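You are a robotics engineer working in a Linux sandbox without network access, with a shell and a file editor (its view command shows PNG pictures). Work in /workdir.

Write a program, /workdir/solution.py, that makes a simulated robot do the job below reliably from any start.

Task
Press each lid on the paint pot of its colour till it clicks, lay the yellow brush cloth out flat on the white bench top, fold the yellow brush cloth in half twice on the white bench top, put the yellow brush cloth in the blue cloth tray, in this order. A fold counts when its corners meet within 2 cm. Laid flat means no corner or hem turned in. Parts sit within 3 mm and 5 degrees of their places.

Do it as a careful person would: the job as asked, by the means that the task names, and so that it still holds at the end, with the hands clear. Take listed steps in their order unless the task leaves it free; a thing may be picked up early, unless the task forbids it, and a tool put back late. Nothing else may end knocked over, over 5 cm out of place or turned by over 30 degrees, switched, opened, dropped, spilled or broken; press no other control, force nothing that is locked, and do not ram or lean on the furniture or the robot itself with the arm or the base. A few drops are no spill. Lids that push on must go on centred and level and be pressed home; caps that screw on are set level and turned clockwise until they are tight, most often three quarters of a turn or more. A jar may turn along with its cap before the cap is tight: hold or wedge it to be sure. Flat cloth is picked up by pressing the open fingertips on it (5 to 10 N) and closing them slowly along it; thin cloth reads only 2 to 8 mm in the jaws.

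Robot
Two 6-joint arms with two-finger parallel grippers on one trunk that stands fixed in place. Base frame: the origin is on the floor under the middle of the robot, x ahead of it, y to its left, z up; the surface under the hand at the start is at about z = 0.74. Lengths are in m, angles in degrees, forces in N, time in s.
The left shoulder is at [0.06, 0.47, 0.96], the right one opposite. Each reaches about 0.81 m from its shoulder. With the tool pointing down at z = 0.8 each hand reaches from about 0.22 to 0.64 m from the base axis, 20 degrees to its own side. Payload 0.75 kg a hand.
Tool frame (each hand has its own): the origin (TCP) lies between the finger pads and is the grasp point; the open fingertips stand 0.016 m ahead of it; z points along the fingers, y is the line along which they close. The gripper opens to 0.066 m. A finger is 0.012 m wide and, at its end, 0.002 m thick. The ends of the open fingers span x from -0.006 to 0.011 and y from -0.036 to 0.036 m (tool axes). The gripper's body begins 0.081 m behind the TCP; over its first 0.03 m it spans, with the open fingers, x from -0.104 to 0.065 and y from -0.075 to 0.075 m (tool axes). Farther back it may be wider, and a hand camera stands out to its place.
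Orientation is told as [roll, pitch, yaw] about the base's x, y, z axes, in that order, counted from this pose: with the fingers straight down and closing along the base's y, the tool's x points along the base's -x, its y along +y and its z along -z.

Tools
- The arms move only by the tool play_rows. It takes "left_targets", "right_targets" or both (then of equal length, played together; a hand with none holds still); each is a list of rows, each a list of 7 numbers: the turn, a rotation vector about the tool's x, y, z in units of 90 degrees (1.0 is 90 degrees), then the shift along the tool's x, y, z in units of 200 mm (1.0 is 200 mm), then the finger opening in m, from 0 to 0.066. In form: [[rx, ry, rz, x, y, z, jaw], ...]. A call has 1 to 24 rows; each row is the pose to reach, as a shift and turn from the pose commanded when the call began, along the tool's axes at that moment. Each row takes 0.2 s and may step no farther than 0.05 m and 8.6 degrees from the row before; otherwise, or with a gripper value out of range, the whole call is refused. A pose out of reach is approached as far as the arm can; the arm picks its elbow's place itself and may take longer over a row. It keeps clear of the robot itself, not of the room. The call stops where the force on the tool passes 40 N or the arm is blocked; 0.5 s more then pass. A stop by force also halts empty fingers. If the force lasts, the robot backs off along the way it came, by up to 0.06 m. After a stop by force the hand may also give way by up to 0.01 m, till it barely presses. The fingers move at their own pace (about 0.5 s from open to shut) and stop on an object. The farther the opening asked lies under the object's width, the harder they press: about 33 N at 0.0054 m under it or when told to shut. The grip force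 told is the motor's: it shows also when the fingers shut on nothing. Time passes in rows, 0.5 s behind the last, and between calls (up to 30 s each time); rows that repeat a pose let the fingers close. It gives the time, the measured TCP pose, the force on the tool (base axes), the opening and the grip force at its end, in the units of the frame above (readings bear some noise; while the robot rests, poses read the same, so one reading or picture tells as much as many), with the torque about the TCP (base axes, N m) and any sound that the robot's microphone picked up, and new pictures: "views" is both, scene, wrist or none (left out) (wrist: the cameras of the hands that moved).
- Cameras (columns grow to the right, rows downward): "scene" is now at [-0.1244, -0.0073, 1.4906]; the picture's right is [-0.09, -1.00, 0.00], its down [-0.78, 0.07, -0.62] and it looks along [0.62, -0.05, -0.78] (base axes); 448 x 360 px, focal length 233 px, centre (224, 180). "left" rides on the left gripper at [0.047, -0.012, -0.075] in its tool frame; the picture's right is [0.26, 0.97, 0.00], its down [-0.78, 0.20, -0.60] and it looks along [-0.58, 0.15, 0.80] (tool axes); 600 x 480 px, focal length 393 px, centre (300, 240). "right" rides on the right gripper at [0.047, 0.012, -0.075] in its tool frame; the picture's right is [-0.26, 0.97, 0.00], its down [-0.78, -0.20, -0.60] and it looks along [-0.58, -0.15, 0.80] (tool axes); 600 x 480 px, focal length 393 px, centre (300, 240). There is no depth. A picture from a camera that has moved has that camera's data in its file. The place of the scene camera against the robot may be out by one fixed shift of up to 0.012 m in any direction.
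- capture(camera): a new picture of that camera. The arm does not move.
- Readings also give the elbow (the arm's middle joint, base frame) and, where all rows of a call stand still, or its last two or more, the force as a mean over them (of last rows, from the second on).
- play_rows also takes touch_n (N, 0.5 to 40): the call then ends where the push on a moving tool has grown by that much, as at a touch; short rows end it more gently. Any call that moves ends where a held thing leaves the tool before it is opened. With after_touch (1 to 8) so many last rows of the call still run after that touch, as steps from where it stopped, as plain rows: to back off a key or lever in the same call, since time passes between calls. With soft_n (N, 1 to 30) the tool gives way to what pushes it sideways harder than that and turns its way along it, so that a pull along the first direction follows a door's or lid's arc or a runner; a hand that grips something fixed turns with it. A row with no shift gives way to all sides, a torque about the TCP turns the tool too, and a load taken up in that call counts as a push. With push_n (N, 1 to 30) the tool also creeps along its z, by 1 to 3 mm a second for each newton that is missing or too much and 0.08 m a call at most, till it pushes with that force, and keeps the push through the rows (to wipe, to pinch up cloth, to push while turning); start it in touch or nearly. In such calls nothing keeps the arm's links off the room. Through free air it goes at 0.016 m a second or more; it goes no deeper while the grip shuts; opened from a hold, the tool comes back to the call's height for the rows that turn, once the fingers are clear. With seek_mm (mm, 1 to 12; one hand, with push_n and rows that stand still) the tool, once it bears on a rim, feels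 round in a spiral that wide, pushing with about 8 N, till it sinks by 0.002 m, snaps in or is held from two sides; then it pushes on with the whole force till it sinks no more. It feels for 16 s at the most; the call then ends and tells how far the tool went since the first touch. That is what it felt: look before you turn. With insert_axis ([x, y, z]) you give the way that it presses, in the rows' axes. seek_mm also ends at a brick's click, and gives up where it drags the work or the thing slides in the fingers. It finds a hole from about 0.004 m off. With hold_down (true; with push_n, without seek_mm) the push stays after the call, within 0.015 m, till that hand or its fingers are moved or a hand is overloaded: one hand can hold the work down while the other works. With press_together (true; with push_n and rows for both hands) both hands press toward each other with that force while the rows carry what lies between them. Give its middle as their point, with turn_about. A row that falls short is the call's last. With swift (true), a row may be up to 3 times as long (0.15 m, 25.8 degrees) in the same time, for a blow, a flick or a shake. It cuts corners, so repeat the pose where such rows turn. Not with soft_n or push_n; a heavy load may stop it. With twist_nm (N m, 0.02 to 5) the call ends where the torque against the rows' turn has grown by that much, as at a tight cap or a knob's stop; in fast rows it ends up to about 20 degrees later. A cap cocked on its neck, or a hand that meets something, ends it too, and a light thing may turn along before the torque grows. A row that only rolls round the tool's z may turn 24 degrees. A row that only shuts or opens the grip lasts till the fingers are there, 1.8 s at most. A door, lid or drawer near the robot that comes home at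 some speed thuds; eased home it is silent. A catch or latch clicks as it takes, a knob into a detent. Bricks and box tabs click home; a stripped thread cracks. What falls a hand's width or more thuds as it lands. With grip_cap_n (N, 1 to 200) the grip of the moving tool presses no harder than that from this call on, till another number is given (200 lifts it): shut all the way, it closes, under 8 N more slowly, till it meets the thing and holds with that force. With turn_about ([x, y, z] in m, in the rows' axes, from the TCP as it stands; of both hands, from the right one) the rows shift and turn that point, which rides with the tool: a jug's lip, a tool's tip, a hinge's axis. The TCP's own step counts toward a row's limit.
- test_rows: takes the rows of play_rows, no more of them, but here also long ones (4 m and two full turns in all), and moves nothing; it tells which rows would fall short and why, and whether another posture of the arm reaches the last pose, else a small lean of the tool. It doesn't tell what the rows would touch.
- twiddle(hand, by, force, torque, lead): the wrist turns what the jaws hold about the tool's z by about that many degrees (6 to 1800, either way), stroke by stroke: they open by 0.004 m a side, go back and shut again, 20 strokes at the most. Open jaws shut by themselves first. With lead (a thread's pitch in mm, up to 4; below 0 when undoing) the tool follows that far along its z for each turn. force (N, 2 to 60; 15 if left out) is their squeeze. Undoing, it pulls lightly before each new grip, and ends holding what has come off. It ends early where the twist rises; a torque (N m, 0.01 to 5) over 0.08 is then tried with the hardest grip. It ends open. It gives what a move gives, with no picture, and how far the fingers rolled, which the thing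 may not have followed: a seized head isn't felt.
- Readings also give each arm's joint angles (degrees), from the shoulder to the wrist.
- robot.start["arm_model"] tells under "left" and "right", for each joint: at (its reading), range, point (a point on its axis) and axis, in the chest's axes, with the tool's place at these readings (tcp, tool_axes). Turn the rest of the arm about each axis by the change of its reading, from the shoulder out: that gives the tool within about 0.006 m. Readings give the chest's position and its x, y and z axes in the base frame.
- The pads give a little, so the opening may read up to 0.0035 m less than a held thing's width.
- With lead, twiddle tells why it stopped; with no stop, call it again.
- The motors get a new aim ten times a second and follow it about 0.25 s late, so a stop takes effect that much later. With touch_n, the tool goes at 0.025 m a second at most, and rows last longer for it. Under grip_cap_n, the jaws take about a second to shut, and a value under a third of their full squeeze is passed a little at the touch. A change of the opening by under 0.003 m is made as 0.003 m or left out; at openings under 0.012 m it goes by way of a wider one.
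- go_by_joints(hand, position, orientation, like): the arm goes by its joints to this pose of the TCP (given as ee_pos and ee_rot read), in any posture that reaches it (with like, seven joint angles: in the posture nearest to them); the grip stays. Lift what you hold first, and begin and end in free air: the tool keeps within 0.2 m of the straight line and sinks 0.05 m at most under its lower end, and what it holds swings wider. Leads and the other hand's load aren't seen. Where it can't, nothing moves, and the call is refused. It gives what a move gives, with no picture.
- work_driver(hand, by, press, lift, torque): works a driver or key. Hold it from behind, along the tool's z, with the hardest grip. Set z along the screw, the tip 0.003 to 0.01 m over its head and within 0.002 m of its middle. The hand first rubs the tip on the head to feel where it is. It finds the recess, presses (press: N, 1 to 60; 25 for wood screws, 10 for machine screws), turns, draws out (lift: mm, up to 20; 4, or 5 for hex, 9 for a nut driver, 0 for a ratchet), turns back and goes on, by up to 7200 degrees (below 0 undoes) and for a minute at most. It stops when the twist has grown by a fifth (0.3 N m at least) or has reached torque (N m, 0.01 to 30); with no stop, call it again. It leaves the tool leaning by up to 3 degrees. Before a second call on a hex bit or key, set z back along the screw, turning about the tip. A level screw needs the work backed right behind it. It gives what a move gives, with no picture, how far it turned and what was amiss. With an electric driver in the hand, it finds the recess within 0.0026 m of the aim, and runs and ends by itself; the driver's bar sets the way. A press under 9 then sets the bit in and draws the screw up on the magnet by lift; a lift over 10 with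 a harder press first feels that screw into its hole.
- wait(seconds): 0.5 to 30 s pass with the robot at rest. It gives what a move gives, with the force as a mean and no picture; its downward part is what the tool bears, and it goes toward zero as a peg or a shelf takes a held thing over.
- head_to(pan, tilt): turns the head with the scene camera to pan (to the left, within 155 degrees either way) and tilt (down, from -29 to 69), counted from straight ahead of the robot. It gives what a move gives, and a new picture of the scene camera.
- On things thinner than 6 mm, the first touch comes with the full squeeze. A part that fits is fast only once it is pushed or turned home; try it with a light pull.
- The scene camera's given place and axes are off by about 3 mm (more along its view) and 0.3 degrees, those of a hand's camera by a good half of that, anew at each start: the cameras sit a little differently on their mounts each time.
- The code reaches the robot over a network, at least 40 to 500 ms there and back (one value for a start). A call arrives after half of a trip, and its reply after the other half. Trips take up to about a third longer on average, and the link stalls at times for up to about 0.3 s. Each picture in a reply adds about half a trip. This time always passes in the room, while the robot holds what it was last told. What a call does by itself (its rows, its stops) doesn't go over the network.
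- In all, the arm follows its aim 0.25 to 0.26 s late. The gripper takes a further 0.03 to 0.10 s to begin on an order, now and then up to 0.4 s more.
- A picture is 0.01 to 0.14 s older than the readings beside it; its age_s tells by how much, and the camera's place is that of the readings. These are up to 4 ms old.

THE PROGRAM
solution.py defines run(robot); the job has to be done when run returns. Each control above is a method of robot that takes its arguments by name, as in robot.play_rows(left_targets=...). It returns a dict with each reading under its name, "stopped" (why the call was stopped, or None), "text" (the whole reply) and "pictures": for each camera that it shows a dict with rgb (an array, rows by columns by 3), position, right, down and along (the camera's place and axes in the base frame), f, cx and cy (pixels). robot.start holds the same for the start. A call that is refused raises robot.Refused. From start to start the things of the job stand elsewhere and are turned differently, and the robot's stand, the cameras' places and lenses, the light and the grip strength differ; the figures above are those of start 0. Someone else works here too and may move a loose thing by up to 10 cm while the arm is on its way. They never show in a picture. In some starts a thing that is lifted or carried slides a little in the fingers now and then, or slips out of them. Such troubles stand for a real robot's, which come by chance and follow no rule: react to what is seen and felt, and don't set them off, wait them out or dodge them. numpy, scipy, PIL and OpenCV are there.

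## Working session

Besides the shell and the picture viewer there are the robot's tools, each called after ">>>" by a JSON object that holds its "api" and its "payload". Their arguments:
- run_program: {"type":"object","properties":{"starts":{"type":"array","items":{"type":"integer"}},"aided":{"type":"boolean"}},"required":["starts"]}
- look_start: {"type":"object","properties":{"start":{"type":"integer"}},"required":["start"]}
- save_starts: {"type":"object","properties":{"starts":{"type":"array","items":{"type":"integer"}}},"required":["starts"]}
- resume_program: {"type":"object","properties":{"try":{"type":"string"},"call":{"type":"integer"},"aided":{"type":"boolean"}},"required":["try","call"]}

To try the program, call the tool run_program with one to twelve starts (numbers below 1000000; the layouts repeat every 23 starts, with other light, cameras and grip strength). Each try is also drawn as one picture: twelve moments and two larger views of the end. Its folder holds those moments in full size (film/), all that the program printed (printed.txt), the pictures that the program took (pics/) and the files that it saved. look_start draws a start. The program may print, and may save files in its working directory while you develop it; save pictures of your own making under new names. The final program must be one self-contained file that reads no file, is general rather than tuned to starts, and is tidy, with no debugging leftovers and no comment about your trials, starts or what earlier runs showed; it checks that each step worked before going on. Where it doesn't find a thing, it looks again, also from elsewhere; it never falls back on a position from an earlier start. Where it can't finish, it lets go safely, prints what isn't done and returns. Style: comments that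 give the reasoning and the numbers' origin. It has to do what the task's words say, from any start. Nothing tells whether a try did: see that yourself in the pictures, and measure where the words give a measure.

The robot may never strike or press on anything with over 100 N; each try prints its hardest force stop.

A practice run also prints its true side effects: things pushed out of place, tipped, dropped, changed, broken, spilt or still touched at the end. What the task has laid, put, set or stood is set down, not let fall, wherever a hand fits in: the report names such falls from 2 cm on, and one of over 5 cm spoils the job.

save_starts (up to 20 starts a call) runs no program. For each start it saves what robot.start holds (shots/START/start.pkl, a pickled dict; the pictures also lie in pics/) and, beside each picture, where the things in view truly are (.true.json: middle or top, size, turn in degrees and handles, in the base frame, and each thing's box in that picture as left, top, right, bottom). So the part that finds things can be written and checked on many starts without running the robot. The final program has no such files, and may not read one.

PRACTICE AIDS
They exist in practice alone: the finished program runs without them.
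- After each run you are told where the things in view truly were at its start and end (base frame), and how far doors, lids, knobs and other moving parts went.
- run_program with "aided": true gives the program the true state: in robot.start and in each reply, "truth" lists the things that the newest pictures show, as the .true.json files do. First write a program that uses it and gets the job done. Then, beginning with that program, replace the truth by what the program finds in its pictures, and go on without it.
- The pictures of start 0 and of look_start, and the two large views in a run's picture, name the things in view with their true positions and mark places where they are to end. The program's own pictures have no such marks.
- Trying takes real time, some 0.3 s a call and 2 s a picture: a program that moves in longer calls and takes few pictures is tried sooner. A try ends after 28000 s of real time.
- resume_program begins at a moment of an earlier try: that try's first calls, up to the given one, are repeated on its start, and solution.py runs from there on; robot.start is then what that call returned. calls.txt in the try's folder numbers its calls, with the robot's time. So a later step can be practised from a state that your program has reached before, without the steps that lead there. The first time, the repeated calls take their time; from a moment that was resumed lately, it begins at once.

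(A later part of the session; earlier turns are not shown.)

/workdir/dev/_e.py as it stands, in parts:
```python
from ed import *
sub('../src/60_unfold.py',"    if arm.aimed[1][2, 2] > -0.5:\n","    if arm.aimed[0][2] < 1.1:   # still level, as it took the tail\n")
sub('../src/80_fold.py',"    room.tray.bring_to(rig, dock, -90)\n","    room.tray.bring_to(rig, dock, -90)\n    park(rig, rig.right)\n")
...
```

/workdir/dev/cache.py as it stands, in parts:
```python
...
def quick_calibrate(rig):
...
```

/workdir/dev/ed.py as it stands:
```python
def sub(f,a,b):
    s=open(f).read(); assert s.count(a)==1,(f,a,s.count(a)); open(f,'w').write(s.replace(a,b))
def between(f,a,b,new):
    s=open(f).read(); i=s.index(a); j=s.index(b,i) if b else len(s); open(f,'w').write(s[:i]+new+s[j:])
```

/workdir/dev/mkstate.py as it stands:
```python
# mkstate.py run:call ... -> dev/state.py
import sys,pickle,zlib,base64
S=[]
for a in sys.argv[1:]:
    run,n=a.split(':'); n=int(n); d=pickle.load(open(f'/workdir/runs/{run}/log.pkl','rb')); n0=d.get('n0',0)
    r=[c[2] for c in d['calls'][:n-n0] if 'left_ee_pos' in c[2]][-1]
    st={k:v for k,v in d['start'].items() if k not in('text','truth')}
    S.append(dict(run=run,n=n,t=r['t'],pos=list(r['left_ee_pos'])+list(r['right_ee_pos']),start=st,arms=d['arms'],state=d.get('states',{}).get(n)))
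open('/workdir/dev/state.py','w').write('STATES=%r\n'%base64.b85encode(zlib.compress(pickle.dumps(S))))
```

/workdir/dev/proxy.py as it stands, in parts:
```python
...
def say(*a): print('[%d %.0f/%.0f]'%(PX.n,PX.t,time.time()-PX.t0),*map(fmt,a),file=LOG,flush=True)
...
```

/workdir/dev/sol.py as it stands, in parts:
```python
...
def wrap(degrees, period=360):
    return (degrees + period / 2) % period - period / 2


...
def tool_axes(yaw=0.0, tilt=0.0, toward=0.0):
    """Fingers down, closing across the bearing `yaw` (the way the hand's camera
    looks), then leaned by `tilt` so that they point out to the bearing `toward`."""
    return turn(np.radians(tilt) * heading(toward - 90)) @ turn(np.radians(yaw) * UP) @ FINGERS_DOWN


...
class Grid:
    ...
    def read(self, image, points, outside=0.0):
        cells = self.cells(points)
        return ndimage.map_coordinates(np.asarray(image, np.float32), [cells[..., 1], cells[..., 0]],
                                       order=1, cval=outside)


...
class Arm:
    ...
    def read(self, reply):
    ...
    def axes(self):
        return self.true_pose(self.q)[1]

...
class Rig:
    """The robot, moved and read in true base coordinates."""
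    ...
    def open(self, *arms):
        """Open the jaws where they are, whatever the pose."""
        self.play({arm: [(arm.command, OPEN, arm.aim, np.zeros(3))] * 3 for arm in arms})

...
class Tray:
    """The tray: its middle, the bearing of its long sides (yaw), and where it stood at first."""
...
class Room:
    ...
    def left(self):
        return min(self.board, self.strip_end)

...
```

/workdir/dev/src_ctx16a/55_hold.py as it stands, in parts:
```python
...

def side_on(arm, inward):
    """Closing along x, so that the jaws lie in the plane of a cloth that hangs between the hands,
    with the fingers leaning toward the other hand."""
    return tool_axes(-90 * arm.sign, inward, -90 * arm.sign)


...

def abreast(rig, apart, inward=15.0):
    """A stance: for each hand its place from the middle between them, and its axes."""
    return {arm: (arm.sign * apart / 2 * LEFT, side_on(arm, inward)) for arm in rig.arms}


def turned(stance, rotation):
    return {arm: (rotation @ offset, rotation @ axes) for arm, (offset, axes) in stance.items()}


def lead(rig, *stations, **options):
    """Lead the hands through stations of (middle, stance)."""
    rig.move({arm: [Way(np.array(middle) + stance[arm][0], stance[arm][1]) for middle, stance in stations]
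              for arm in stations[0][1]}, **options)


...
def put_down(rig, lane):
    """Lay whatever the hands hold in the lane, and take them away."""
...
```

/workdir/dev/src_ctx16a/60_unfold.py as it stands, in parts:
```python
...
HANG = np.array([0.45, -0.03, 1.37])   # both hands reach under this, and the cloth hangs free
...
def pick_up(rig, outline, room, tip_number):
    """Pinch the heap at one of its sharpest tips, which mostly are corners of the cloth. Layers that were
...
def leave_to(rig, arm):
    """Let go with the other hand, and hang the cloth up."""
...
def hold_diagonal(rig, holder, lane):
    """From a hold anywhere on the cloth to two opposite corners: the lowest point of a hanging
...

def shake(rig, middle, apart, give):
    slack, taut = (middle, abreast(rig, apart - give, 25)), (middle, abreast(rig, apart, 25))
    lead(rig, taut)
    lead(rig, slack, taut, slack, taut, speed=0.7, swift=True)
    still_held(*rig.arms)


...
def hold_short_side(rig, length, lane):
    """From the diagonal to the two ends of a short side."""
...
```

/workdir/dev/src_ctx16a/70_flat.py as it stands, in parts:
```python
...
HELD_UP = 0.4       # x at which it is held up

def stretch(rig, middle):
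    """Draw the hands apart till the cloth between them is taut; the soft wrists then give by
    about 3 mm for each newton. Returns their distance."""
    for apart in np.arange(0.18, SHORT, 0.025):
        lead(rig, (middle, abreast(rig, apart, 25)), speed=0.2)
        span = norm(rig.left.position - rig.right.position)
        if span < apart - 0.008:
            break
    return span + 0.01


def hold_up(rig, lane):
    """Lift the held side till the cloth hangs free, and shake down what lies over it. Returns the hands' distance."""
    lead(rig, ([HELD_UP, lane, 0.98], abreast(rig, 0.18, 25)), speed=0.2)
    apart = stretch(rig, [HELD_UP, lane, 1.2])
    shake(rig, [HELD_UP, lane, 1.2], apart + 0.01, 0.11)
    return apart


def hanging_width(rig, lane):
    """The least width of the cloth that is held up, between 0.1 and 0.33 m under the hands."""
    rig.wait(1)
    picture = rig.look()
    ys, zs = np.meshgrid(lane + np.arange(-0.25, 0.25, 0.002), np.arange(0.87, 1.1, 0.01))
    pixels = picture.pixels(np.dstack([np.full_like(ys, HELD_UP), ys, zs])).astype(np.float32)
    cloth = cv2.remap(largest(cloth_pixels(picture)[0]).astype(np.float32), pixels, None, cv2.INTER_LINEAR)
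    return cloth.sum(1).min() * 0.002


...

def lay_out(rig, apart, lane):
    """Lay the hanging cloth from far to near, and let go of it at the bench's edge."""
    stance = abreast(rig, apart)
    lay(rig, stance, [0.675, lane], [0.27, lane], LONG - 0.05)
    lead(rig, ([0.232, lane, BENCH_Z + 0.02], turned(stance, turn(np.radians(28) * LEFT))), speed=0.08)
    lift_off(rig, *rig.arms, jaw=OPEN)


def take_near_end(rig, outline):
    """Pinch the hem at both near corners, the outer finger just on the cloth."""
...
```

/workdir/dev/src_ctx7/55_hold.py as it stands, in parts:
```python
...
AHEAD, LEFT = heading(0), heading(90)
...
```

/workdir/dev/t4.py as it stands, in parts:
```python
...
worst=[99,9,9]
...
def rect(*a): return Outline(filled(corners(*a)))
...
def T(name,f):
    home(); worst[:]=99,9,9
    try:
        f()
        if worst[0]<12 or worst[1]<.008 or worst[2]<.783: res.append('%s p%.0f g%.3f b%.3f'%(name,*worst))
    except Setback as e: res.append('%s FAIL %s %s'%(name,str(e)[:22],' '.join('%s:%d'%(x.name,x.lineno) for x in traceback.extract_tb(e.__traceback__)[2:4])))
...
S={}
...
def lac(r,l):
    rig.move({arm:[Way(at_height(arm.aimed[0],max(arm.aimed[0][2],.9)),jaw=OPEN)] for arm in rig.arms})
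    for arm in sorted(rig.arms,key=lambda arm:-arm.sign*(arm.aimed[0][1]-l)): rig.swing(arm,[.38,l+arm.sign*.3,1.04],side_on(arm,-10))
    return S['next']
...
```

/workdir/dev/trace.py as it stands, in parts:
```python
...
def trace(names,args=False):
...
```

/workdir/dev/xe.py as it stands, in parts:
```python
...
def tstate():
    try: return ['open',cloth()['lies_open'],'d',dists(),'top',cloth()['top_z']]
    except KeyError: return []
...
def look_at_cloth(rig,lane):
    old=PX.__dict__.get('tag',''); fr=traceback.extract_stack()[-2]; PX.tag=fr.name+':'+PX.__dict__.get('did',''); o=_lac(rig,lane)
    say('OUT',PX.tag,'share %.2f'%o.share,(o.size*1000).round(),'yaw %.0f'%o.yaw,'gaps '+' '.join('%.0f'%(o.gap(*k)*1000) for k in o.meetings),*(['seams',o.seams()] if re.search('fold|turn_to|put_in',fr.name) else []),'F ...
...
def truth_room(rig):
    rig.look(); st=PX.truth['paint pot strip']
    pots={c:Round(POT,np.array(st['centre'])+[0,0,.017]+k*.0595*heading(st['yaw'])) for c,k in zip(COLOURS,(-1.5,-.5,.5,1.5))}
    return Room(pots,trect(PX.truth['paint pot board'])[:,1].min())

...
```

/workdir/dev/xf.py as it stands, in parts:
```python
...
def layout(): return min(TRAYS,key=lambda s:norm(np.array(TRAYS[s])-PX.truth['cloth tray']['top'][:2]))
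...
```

View /workdir/dev/a.png

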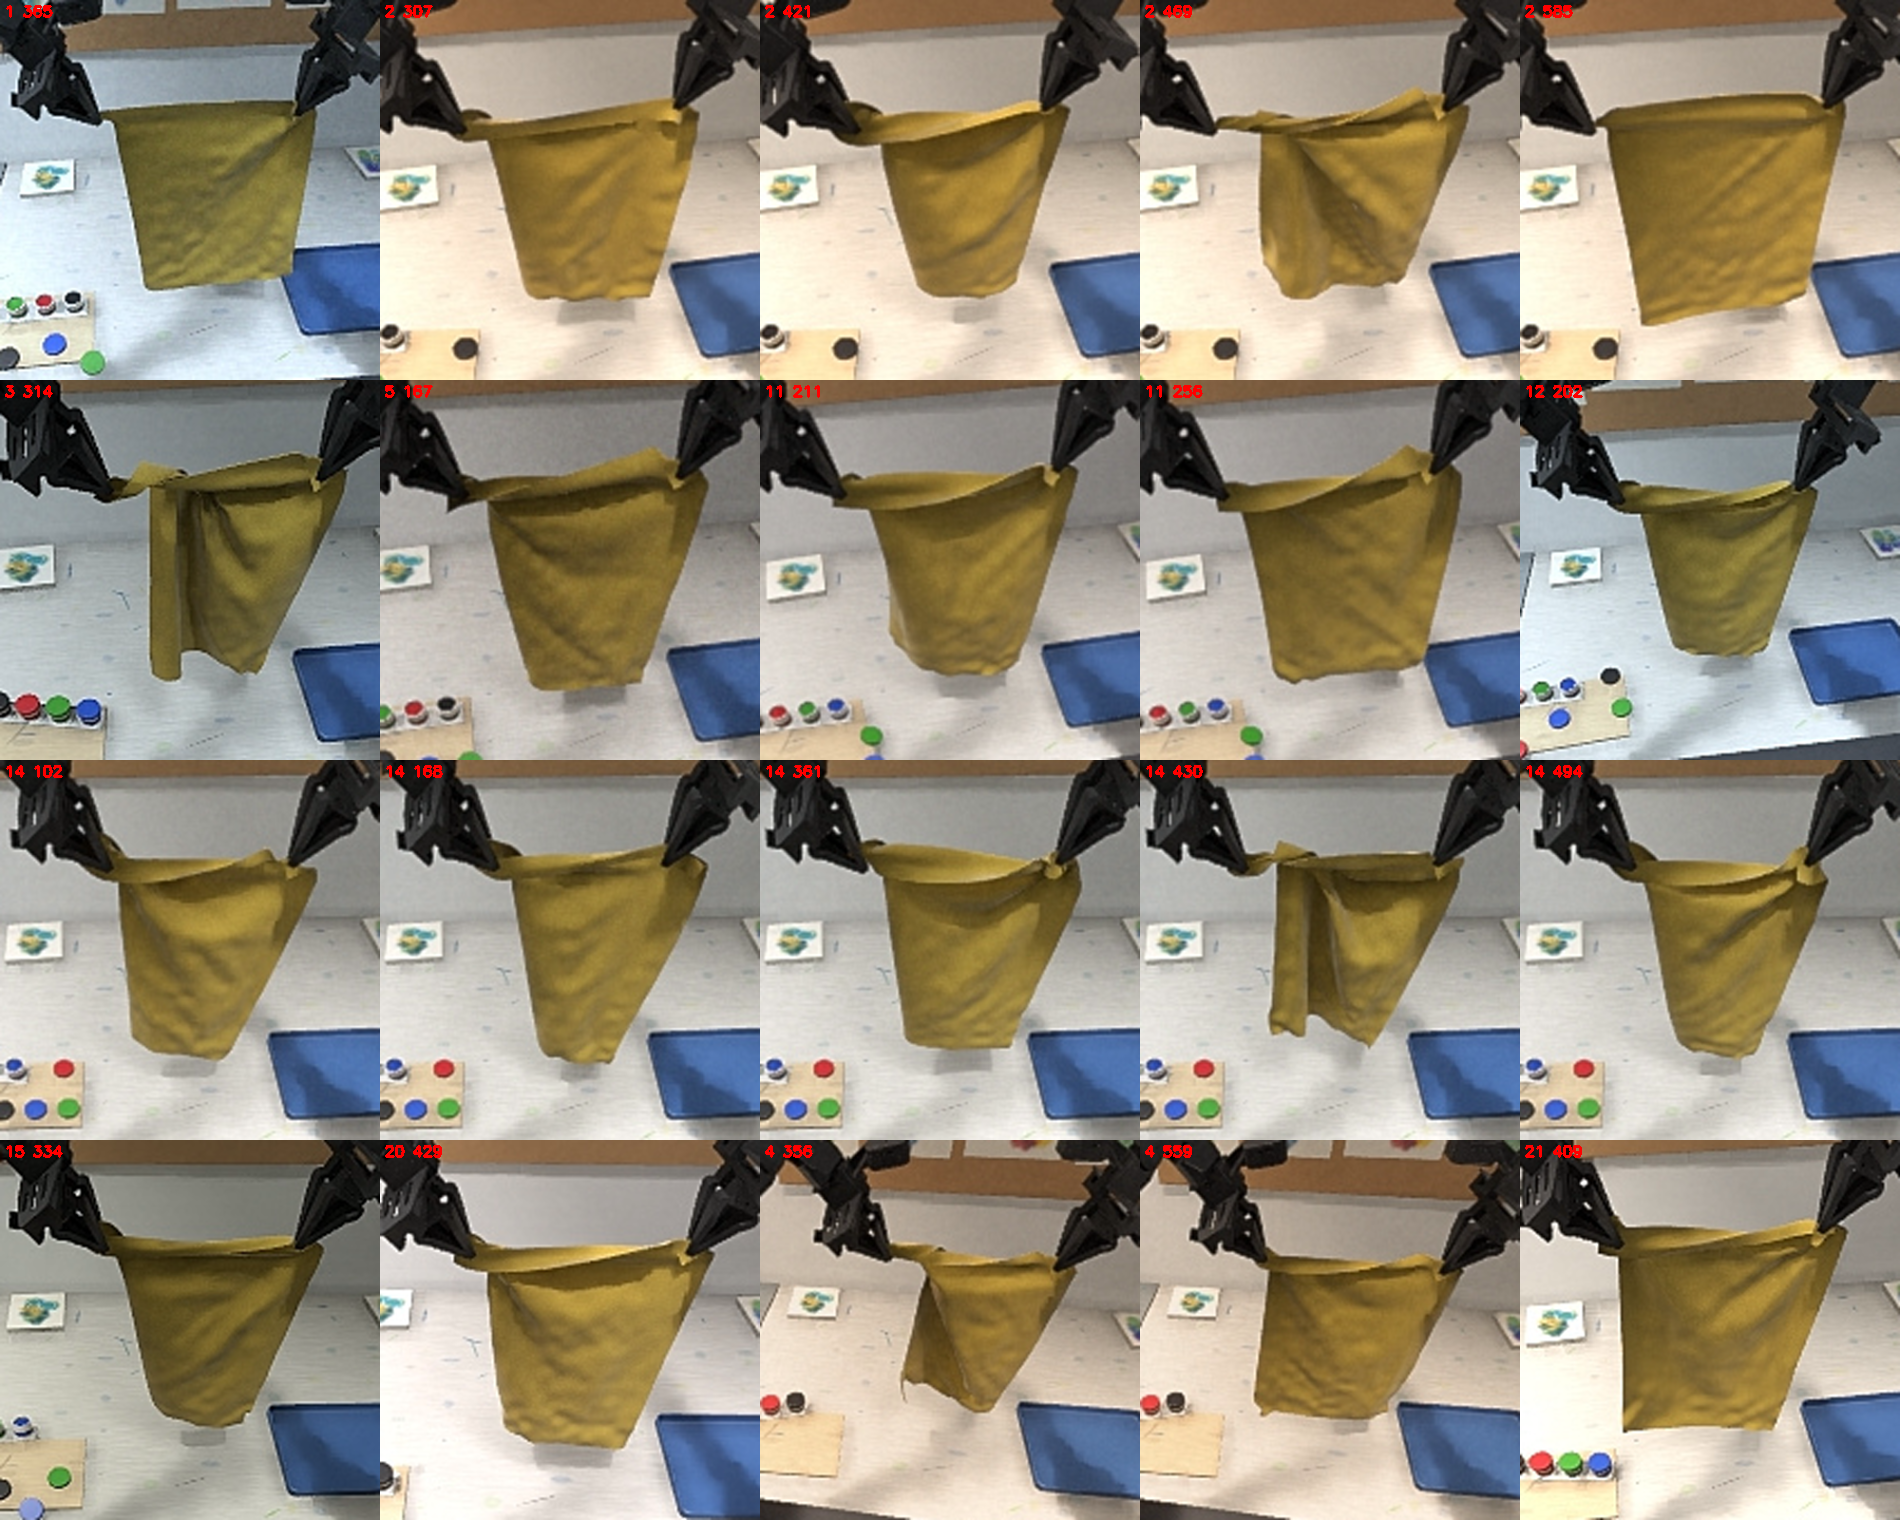

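```bash
cd /workdir; cat > /tmp/e.py <<'E'
import sys; sys.path.insert(0,'/workdir/dev')
from ed import *
f='src/55_hold.py'
sub(f,'def side_on(arm, inward):','def side_on(arm, inward, roll=0.0):')
sub(f,'return tool_axes(-90 * arm.sign, inward, -90 * arm.sign)','return tool_axes(roll - 90 * arm.sign, inward, -90 * arm.sign)')
between(f,'def abreast','def turned','''def abreast(rig, apart, inward=15.0, roll=0.0):
    """A stance: for each hand its place from the middle between them, and its axes.
    The left hand may be rolled about its fingers."""
    return {arm: (arm.sign * apart / 2 * LEFT, side_on(arm, inward, roll * (arm is rig.left))) for arm in rig.arms}


''')
f='src/60_unfold.py'
sub(f,'def shake(rig, middle, apart, give):','def shake(rig, middle, apart, give, roll=0.0):')
sub(f,'(middle, abreast(rig, apart - give, 25)), (middle, abreast(rig, apart, 25))','(middle, abreast(rig, apart - give, 25, roll)), (middle, abreast(rig, apart, 25, roll))')
f='src/70_flat.py'
sub(f,'def stretch(rig, middle):','def stretch(rig, middle, roll):')
sub(f,'lead(rig, (middle, abreast(rig, apart, 25)), speed=0.2)','lead(rig, (middle, abreast(rig, apart, 25, roll)), speed=0.2)')
between(f,'def hold_up','def hanging_width','''def pull_open(rig, lane, roll=0.0):
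    """Stretch the held side high up, and shake down what lies over it. Returns the hands' distance."""
    apart = stretch(rig, [HELD_UP, lane, 1.2], roll)
    shake(rig, [HELD_UP, lane, 1.2], apart + 0.01, 0.11, roll)
    return apart


def hold_up(rig, lane):
    lead(rig, ([HELD_UP, lane, 0.98], abreast(rig, 0.18, 25)), speed=0.2)
    return pull_open(rig, lane)


''')
sub(f,'def lay_out(rig, apart, lane):','def lay_out(rig, apart, lane, roll=0.0):')
sub(f,'stance = abreast(rig, apart)\n','stance = abreast(rig, apart, 15, roll)\n')
E
python3 /tmp/e.py; cat > dev/x33.py <<'E'
trace('')
def main(robot):
    CAP[0]=1150
    rig=Rig(robot); quick_calibrate(rig); room=truth_room(rig); t=PX.truth['cloth tray']; lane=room.lane
    room.tray=Tray.__new__(Tray); room.tray.middle=np.array(t['top']); room.tray.yaw=wrap(t['yaw']-90+30,180)-30
    for attempt in range(9):
        try:
            holder=pick_up(rig,look_at_cloth(rig,lane),room,0)
            for n in range(9):
                hold_short_side(rig,hold_diagonal(rig,holder,lane),lane); apart=hold_up(rig,lane)
                for k,roll in enumerate((0,90,180,0,-60,-115) if (layout()+n)%2 else (0,-60,-115,0,90,180)):
                    if k: apart=pull_open(rig,lane,roll)
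                    PX.tag='hanging%d'%roll; w=hanging_width(rig,lane); PX.tag=''
                    say('HUNG',roll,'%.3f'%w,'apart %.3f'%apart,'w',[round(a.width*1000,1) for a in rig.arms],*tstate()[2:4])
                lead(rig,([HANG[0],lane,1.32],abreast(rig,.2,25)),speed=.2); holder=rig.right; leave_to(rig,holder)
        except Setback: pass
        put_down(rig,lane)
E
./build.sh final; cat > dev/_t.py <<'E'
import sys; sys.argv=['']; exec(open('t4.py').read()); y=-.085
for rolls in((90,),(90,180),(90,180,0),(-60,),(-60,-115),(-60,-115,0,90)):
    def f():
        take_near_end(rig,rect(.272,.687,y,.295,0)); hold_up(rig,y)
        for r in rolls: pull_open(rig,y,r)
        print(rolls,'gap %.3f'%worst[1],np.degrees(rig.left.aim).round()); lay_out(rig,.25,y,rolls[-1]); lac(rig,y)
    S['next']=0; T(str(rolls),f)
print(res)
E
cd dev; python3 _t.py | uniq | cut -c1-200 | head -40; cd ..; ./build.sh dev/trace.py dev/cache.py dev/xe.py dev/x33.py
```

```text
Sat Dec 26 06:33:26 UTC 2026
(90,) gap 0.026 [41. 23. 33. 21. 98. 47.]
(90, 180) gap 0.026 [ 41.  23.  33.  21.  98. 137.]
(90, 180, 0) gap 0.026 [ 41.  23.  33.  21.  98. -43.]
(-60,) gap 0.026 [  41.   23.   33.   21.   98. -103.]
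BODY left [0.303 0.04  0.815]
BODY left [0.28  0.04  0.791]
BODY left [0.232 0.04  0.76 ]
(-60, -115) gap 0.026 [  41.   23.   33.   21.   98. -158.]
(-60, -115, 0, 90) gap 0.026 [41. 23. 33. 21. 98. 47.]
['(-60, -115) FAIL a pose is out of reach lay_out:1879 lay:1399']
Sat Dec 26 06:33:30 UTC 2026
```

```bash
cd /workdir && ls dev/x33.py && cat dev/x33.py && wc -l src/*.py && tail -5 solution.py
```

```text
dev/x33.py
trace('')
def main(robot):
    CAP[0]=1150
    rig=Rig(robot); quick_calibrate(rig); room=truth_room(rig); t=PX.truth['cloth tray']; lane=room.lane
    room.tray=Tray.__new__(Tray); room.tray.middle=np.array(t['top']); room.tray.yaw=wrap(t['yaw']-90+30,180)-30
    for attempt in range(9):
        try:
            holder=pick_up(rig,look_at_cloth(rig,lane),room,0)
            for n in range(9):
                hold_short_side(rig,hold_diagonal(rig,holder,lane),lane); apart=hold_up(rig,lane)
                for k,roll in enumerate((0,90,180,0,-60,-115) if (layout()+n)%2 else (0,-60,-115,0,90,180)):
                    if k: apart=pull_open(rig,lane,roll)
                    PX.tag='hanging%d'%roll; w=hanging_width(rig,lane); PX.tag=''
                    say('HUNG',roll,'%.3f'%w,'apart %.3f'%apart,'w',[round(a.width*1000,1) for a in rig.arms],*tstate()[2:4])
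                lead(rig,([HANG[0],lane,1.32],abreast(rig,.2,25)),speed=.2); holder=rig.right; leave_to(rig,holder)
        except Setback: pass
        put_down(rig,lane)
   200 src/00_head.py
   359 src/10_arm.py
   145 src/20_calib.py
   185 src/30_round.py
   208 src/40_lids.py
    94 src/50_see.py
    84 src/52_outline.py
   164 src/55_hold.py
   157 src/57_room.py
   222 src/60_unfold.py
   158 src/70_flat.py
   207 src/80_fold.py
    48 src/90_run.py
  2231 total
                    PX.tag='hanging%d'%roll; w=hanging_width(rig,lane); PX.tag=''
                    say('HUNG',roll,'%.3f'%w,'apart %.3f'%apart,'w',[round(a.width*1000,1) for a in rig.arms],*tstate()[2:4])
                lead(rig,([HANG[0],lane,1.32],abreast(rig,.2,25)),speed=.2); holder=rig.right; leave_to(rig,holder)
        except Setback: pass
        put_down(rig,lane)
```

```bash
cd /workdir && cat src/60_unfold.py
```

```text
# ---------------------------------------------------------------- from a heap to the corners of a short side

TAIL_LEVEL = 0.89                      # a level hand at this height clears the pots
HANG = np.array([0.45, -0.03, 1.37])   # both hands reach under this, and the cloth hangs free
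DIAGONAL = 0.41                        # opposite corners hang 0.43 m or more apart, neighbours 0.39 at most
# Ways to offer the jaws to a hanging corner. They grip only over the last 2.5 cm of the fingers.
OFFERS = ((0, 0.016, 0.025), (40, 0.014, 0.033), (0, 0.006, 0.038), (-30, 0.014, 0.033))


def corner_grips(arm, tip, inward):
    """The poses that close along a corner's diagonal, the outer finger on its very tip."""
    point = tip + (OPEN / 2 + 0.004) * inward
    outward = arm.outward(point)
    yaw = outward + wrap(bearing(inward) + 90 - outward, 180)
    return grips(arm, point, yaw + np.array([0, 15, -15, 30, -30]))


def pick_up(rig, outline, room, tip_number):
    """Pinch the heap at one of its sharpest tips, which mostly are corners of the cloth. Layers that were
    folded together hang together, though; without a `tip_number` the top one alone is pinched, lightly
    and well inside. Returns the arm that holds it."""
    inner = outline.points[np.argsort(-outline.depth)[:2000:200]]
    places = [(point - OPEN / 2 * way, way) for point in inner for way in (outline.ahead, outline.across)]
    force, raised = 4.0, LAYER * min(1 / outline.share - 1, 3)
    if tip_number is not None:
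        places, force, raised = outline.tips()[tip_number:2] + places, 7.0, 0.0
    holds = ((arm, pose) for tip, inward in places for arm in (rig.arms if tip[1] > 0.03 else rig.arms[::-1])
             for pose in itertools.islice(corner_grips(arm, tip, inward), 1)
             if room.is_clear(pose[0] + np.outer(np.linspace(-0.035, 0.035, 5), pose[1][:, 1])))
    for arm, (position, axes) in itertools.islice(holds, 4):
        park(rig, rig.other(arm))
        pinch(rig, {arm: (position + raised * UP, axes)}, force)
        if holding(arm):
            return arm
    raise Setback("the cloth can't be pinched up")


def sight_tail(rig, arm):
    """The line from this hand's camera to the lowest cloth that shows, or None; and whether
    the cloth ends there, rather than behind a finger or at the picture's edge."""
    picture = rig.look(arm)
    pixels = np.argwhere(largest(cloth_pixels(picture)[0]))[:, ::-1]
    if len(pixels) < 300:
        return None, False
    rays = unit(picture.rays(pixels))
    lowest = rays[:, 2] < rays[:, 2].min() + 0.004
    u, v = pixels[lowest].mean(0).round().astype(int)
    covered = grow(np.pad(picture.hidden(), 1, constant_values=1), 5)[v + 1, u + 1]
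    return (picture.position, unit(rays[lowest].mean(0))), not covered


def tail_view(arm, tail, aside):
    """The pose from which the camera, under the fingers, is level with `tail`."""
    aside *= -arm.sign
    return tail - 0.19 * heading(arm.outward(tail) + aside), facing(arm, tail, 68, aside)


def meeting_point(lines, top):
    """Where the lines of sight meet; if they don't tell, straight under `top`."""
    across = [np.eye(3) - np.outer(ray, ray) for _, ray in lines] + [0.002 * np.diag([1, 1, 0])]
    through = [origin for origin, _ in lines] + [top]
    return np.linalg.solve(sum(across), sum(a @ p for a, p in zip(across, through)))


def hang(rig, arm, height):
    position = at_height(HANG, height)
    rig.go(arm, position, facing(arm, position), speed=0.2)
    still_held(arm)


def find_tail(rig, holder, aside):
    """Bring the lowest point of the cloth that hangs from `holder` level with the other hand's
    camera, and sight it from two sides."""
    arm = rig.other(holder)
    for _ in range(5):
        line = sight_tail(rig, arm)[0]
        if line is None:   # a short tail hangs above the picture
            hang(rig, holder, max(holder.position[2] - 0.13, 1.02))
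            continue
        tail = meeting_point([line], holder.position)
        hang(rig, holder, np.clip(holder.position[2] + TAIL_LEVEL - tail[2], 1.02, HANG[2]))
        lines = []
        for angle in (0, aside) if aside else (28, 0):
            rig.go(arm, *tail_view(arm, at_height(tail, TAIL_LEVEL), angle))
            line, whole = sight_tail(rig, arm)
            lines += [line] * whole
        if len(lines) == 2:
            return meeting_point(lines, holder.position)
    raise Setback("the hanging cloth isn't seen")


def take_tail(rig, holder, aside, within, overlap):
    """With the other hand, grip the lowest point of the cloth that hangs from `holder`: `within` behind
    the fingertips and `overlap` past them. Returns how far that point is from the holder's fingertips."""
    arm, tail = rig.other(holder), find_tail(rig, holder, aside)
    length = norm(tail - holder.position)
    if tail[2] < TAIL_LEVEL - 0.04:
        raise Setback("the cloth hangs too low")
    # Fingers that come from the side push the cloth away, so it is lowered in between them.
    way = heading(arm.outward(tail) - arm.sign * aside)
    under = tail - 0.022 * UP + within * way
    rig.move({arm: [Way(under - 0.12 * way, facing(arm, tail, 80, -arm.sign * aside), OPEN), Way(under)]})
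    rig.shift(holder, -(0.022 + overlap) * UP, speed=0.1)
    rig.go(arm, jaw=0.0)
    return length


def side_by_side(rig, holder, length, lane):
    """Bring up the hand that has just taken the tail, with slack in the cloth."""
    arm, half = rig.other(holder), np.clip(0.35 * length, 0.045, 0.105)
    places = {hand: np.array([HANG[0], lane + hand.sign * half, 1.03]) for hand in rig.arms}
    rig.move({arm: [Way(places[arm], facing(arm, places[arm], 80))],
              holder: [Way(places[holder] + half * UP, facing(holder, places[holder]))]}, 0.2)
    return places


def leave_to(rig, arm):
    """Let go with the other hand, and hang the cloth up."""
    other = rig.other(arm)
    still_held(arm)
    rig.go(other, jaw=OPEN)
    rig.go(other, [0.36, 0.3 * other.sign, 1.2], tool_axes(), speed=0.2)
    if arm.aimed[0][2] < 1.1:   # still level, as it took the tail
        rig.swing(arm, arm.aimed[0] + 0.15 * UP, facing(arm, arm.aimed[0], 20))
    hang(rig, arm, HANG[2])
    park(rig, other)


def hand_over(rig, holder, length, lane):
    """Leave the cloth to the hand that has taken its tail."""
    arm = rig.other(holder)
    places = side_by_side(rig, holder, length, lane)
    if length > 0.27:
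        # Cloth that falls on the pots snags there, so it is let go of high up, if it is
        # long enough for the other hand to turn its fingers down first.
        rig.swing(arm, places[arm] + 0.12 * UP, facing(arm, places[arm], 20))
        rig.move({hand: [Way(places[hand] + 0.3 * UP, facing(hand, places[hand]))] for hand in rig.arms}, 0.2)
    leave_to(rig, arm)


def jolt(rig, arm):
    """Shake loose the layers that cling to each other."""
    top = arm.aimed[0]
    rig.move({arm: [Way(top + offset) for offset in (-0.14 * UP, 0 * UP) * 3]}, speed=0.7, swift=True)
    still_held(arm)


def hold_diagonal(rig, holder, lane):
    """From a hold anywhere on the cloth to two opposite corners: the lowest point of a hanging
    cloth is a corner, and the lowest under a corner is the opposite one. Returns their distance."""
    rig.rise(holder, 1.0)
    hang(rig, holder, HANG[2])
    # The first hold may be on an edge, from which the cloth hangs almost as long as from a corner.
    for enough in [DIAGONAL + 0.03] + [DIAGONAL] * 5:
        arm = rig.other(holder)
        jolt(rig, holder)
        view = tail_view(arm, at_height(HANG, TAIL_LEVEL + 0.025), 0)
        rig.swing(arm, *view)   # the wrist has to bend the other way, which it can only by its joints
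        rig.wait()
        for aside, within, overlap in OFFERS:
            length = take_tail(rig, holder, aside, within, overlap)
            if holding(arm, 0.0006):
                break
            rig.move({arm: [Way(jaw=OPEN), Way(*tail_view(arm, arm.aimed[0] + 0.04 * UP, aside)), Way(*view)]})
            rig.shift(holder, 0.05 * UP)
        else:
            raise Setback("the hanging corner escapes the fingers")
        if length > enough:
            places = side_by_side(rig, holder, length, lane)
            rig.swing(arm, places[arm] + 0.12 * UP, facing(arm, places[arm], 20))
            still_held(*rig.arms)
            return length
        hand_over(rig, holder, length, lane)
        holder = arm
    raise Setback("no two opposite corners were found")


def shake(rig, middle, apart, give, roll=0.0):
    slack, taut = (middle, abreast(rig, apart - give, 25, roll)), (middle, abreast(rig, apart, 25, roll))
    lead(rig, taut)
    lead(rig, slack, taut, slack, taut, speed=0.7, swift=True)
    still_held(*rig.arms)


def lay_flaps(rig, length, lane):
    """The other two corners hang from the stretched diagonal as flaps. Trail them onto the bench.
    Returns the tip of the left one, which shares a short side with the left hand, and the way into it."""
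    taut = abreast(rig, length)
    for _ in range(3):
        shake(rig, [0.4, lane, 1.06], length + 0.005, 0.2)
        lead(rig, ([0.28, lane, 1.01], taut), ([0.52, lane, 0.84], taut))
        still_held(*rig.arms)
        points = spots(largest(cloth_plan([rig.look()])[0]))
        # By the cloth's proportions it lies 0.085 m left of the middle and trails by 0.1 m or more.
        flap = points[(abs(points[:, 1] - lane - 0.085) < 0.055) & (points[:, 0] < 0.5)]
        if len(flap) > 500:
            return tip_of(flap, -AHEAD)
    raise Setback("the cloth's free corners don't hang down")


def hold_short_side(rig, length, lane):
    """From the diagonal to the two ends of a short side."""
    tip, inward = lay_flaps(rig, length, lane)
    arm = rig.right
    # The corner that is let go of goes away from the flap, so as not to fall on it.
    rig.shift(arm, 0.06 * AHEAD + 0.06 * LEFT - 0.02 * UP)
    lift_off(rig, arm, jaw=OPEN)
    rig.go(rig.left, axes=side_on(rig.left, 35))
    for _ in range(3):
        position, axes = first(corner_grips(arm, tip, inward))
        rig.travel(arm, position - 0.15 * axes[:, 2] + 0.05 * axes[:, 0], axes, OVER_ALL, OPEN)
        points = spots(cloth_plan([rig.look(arm)])[0])
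        points = points[norm(points - tip) < 0.08]
        if len(points) < 100:
            raise Setback("a corner isn't where it was")
        tip, inward = tip_of(points, -inward)
        pinch(rig, {arm: first(corner_grips(arm, tip, inward))})
        if holding(arm, 0.0006):
            break
    still_held(*rig.arms)
```

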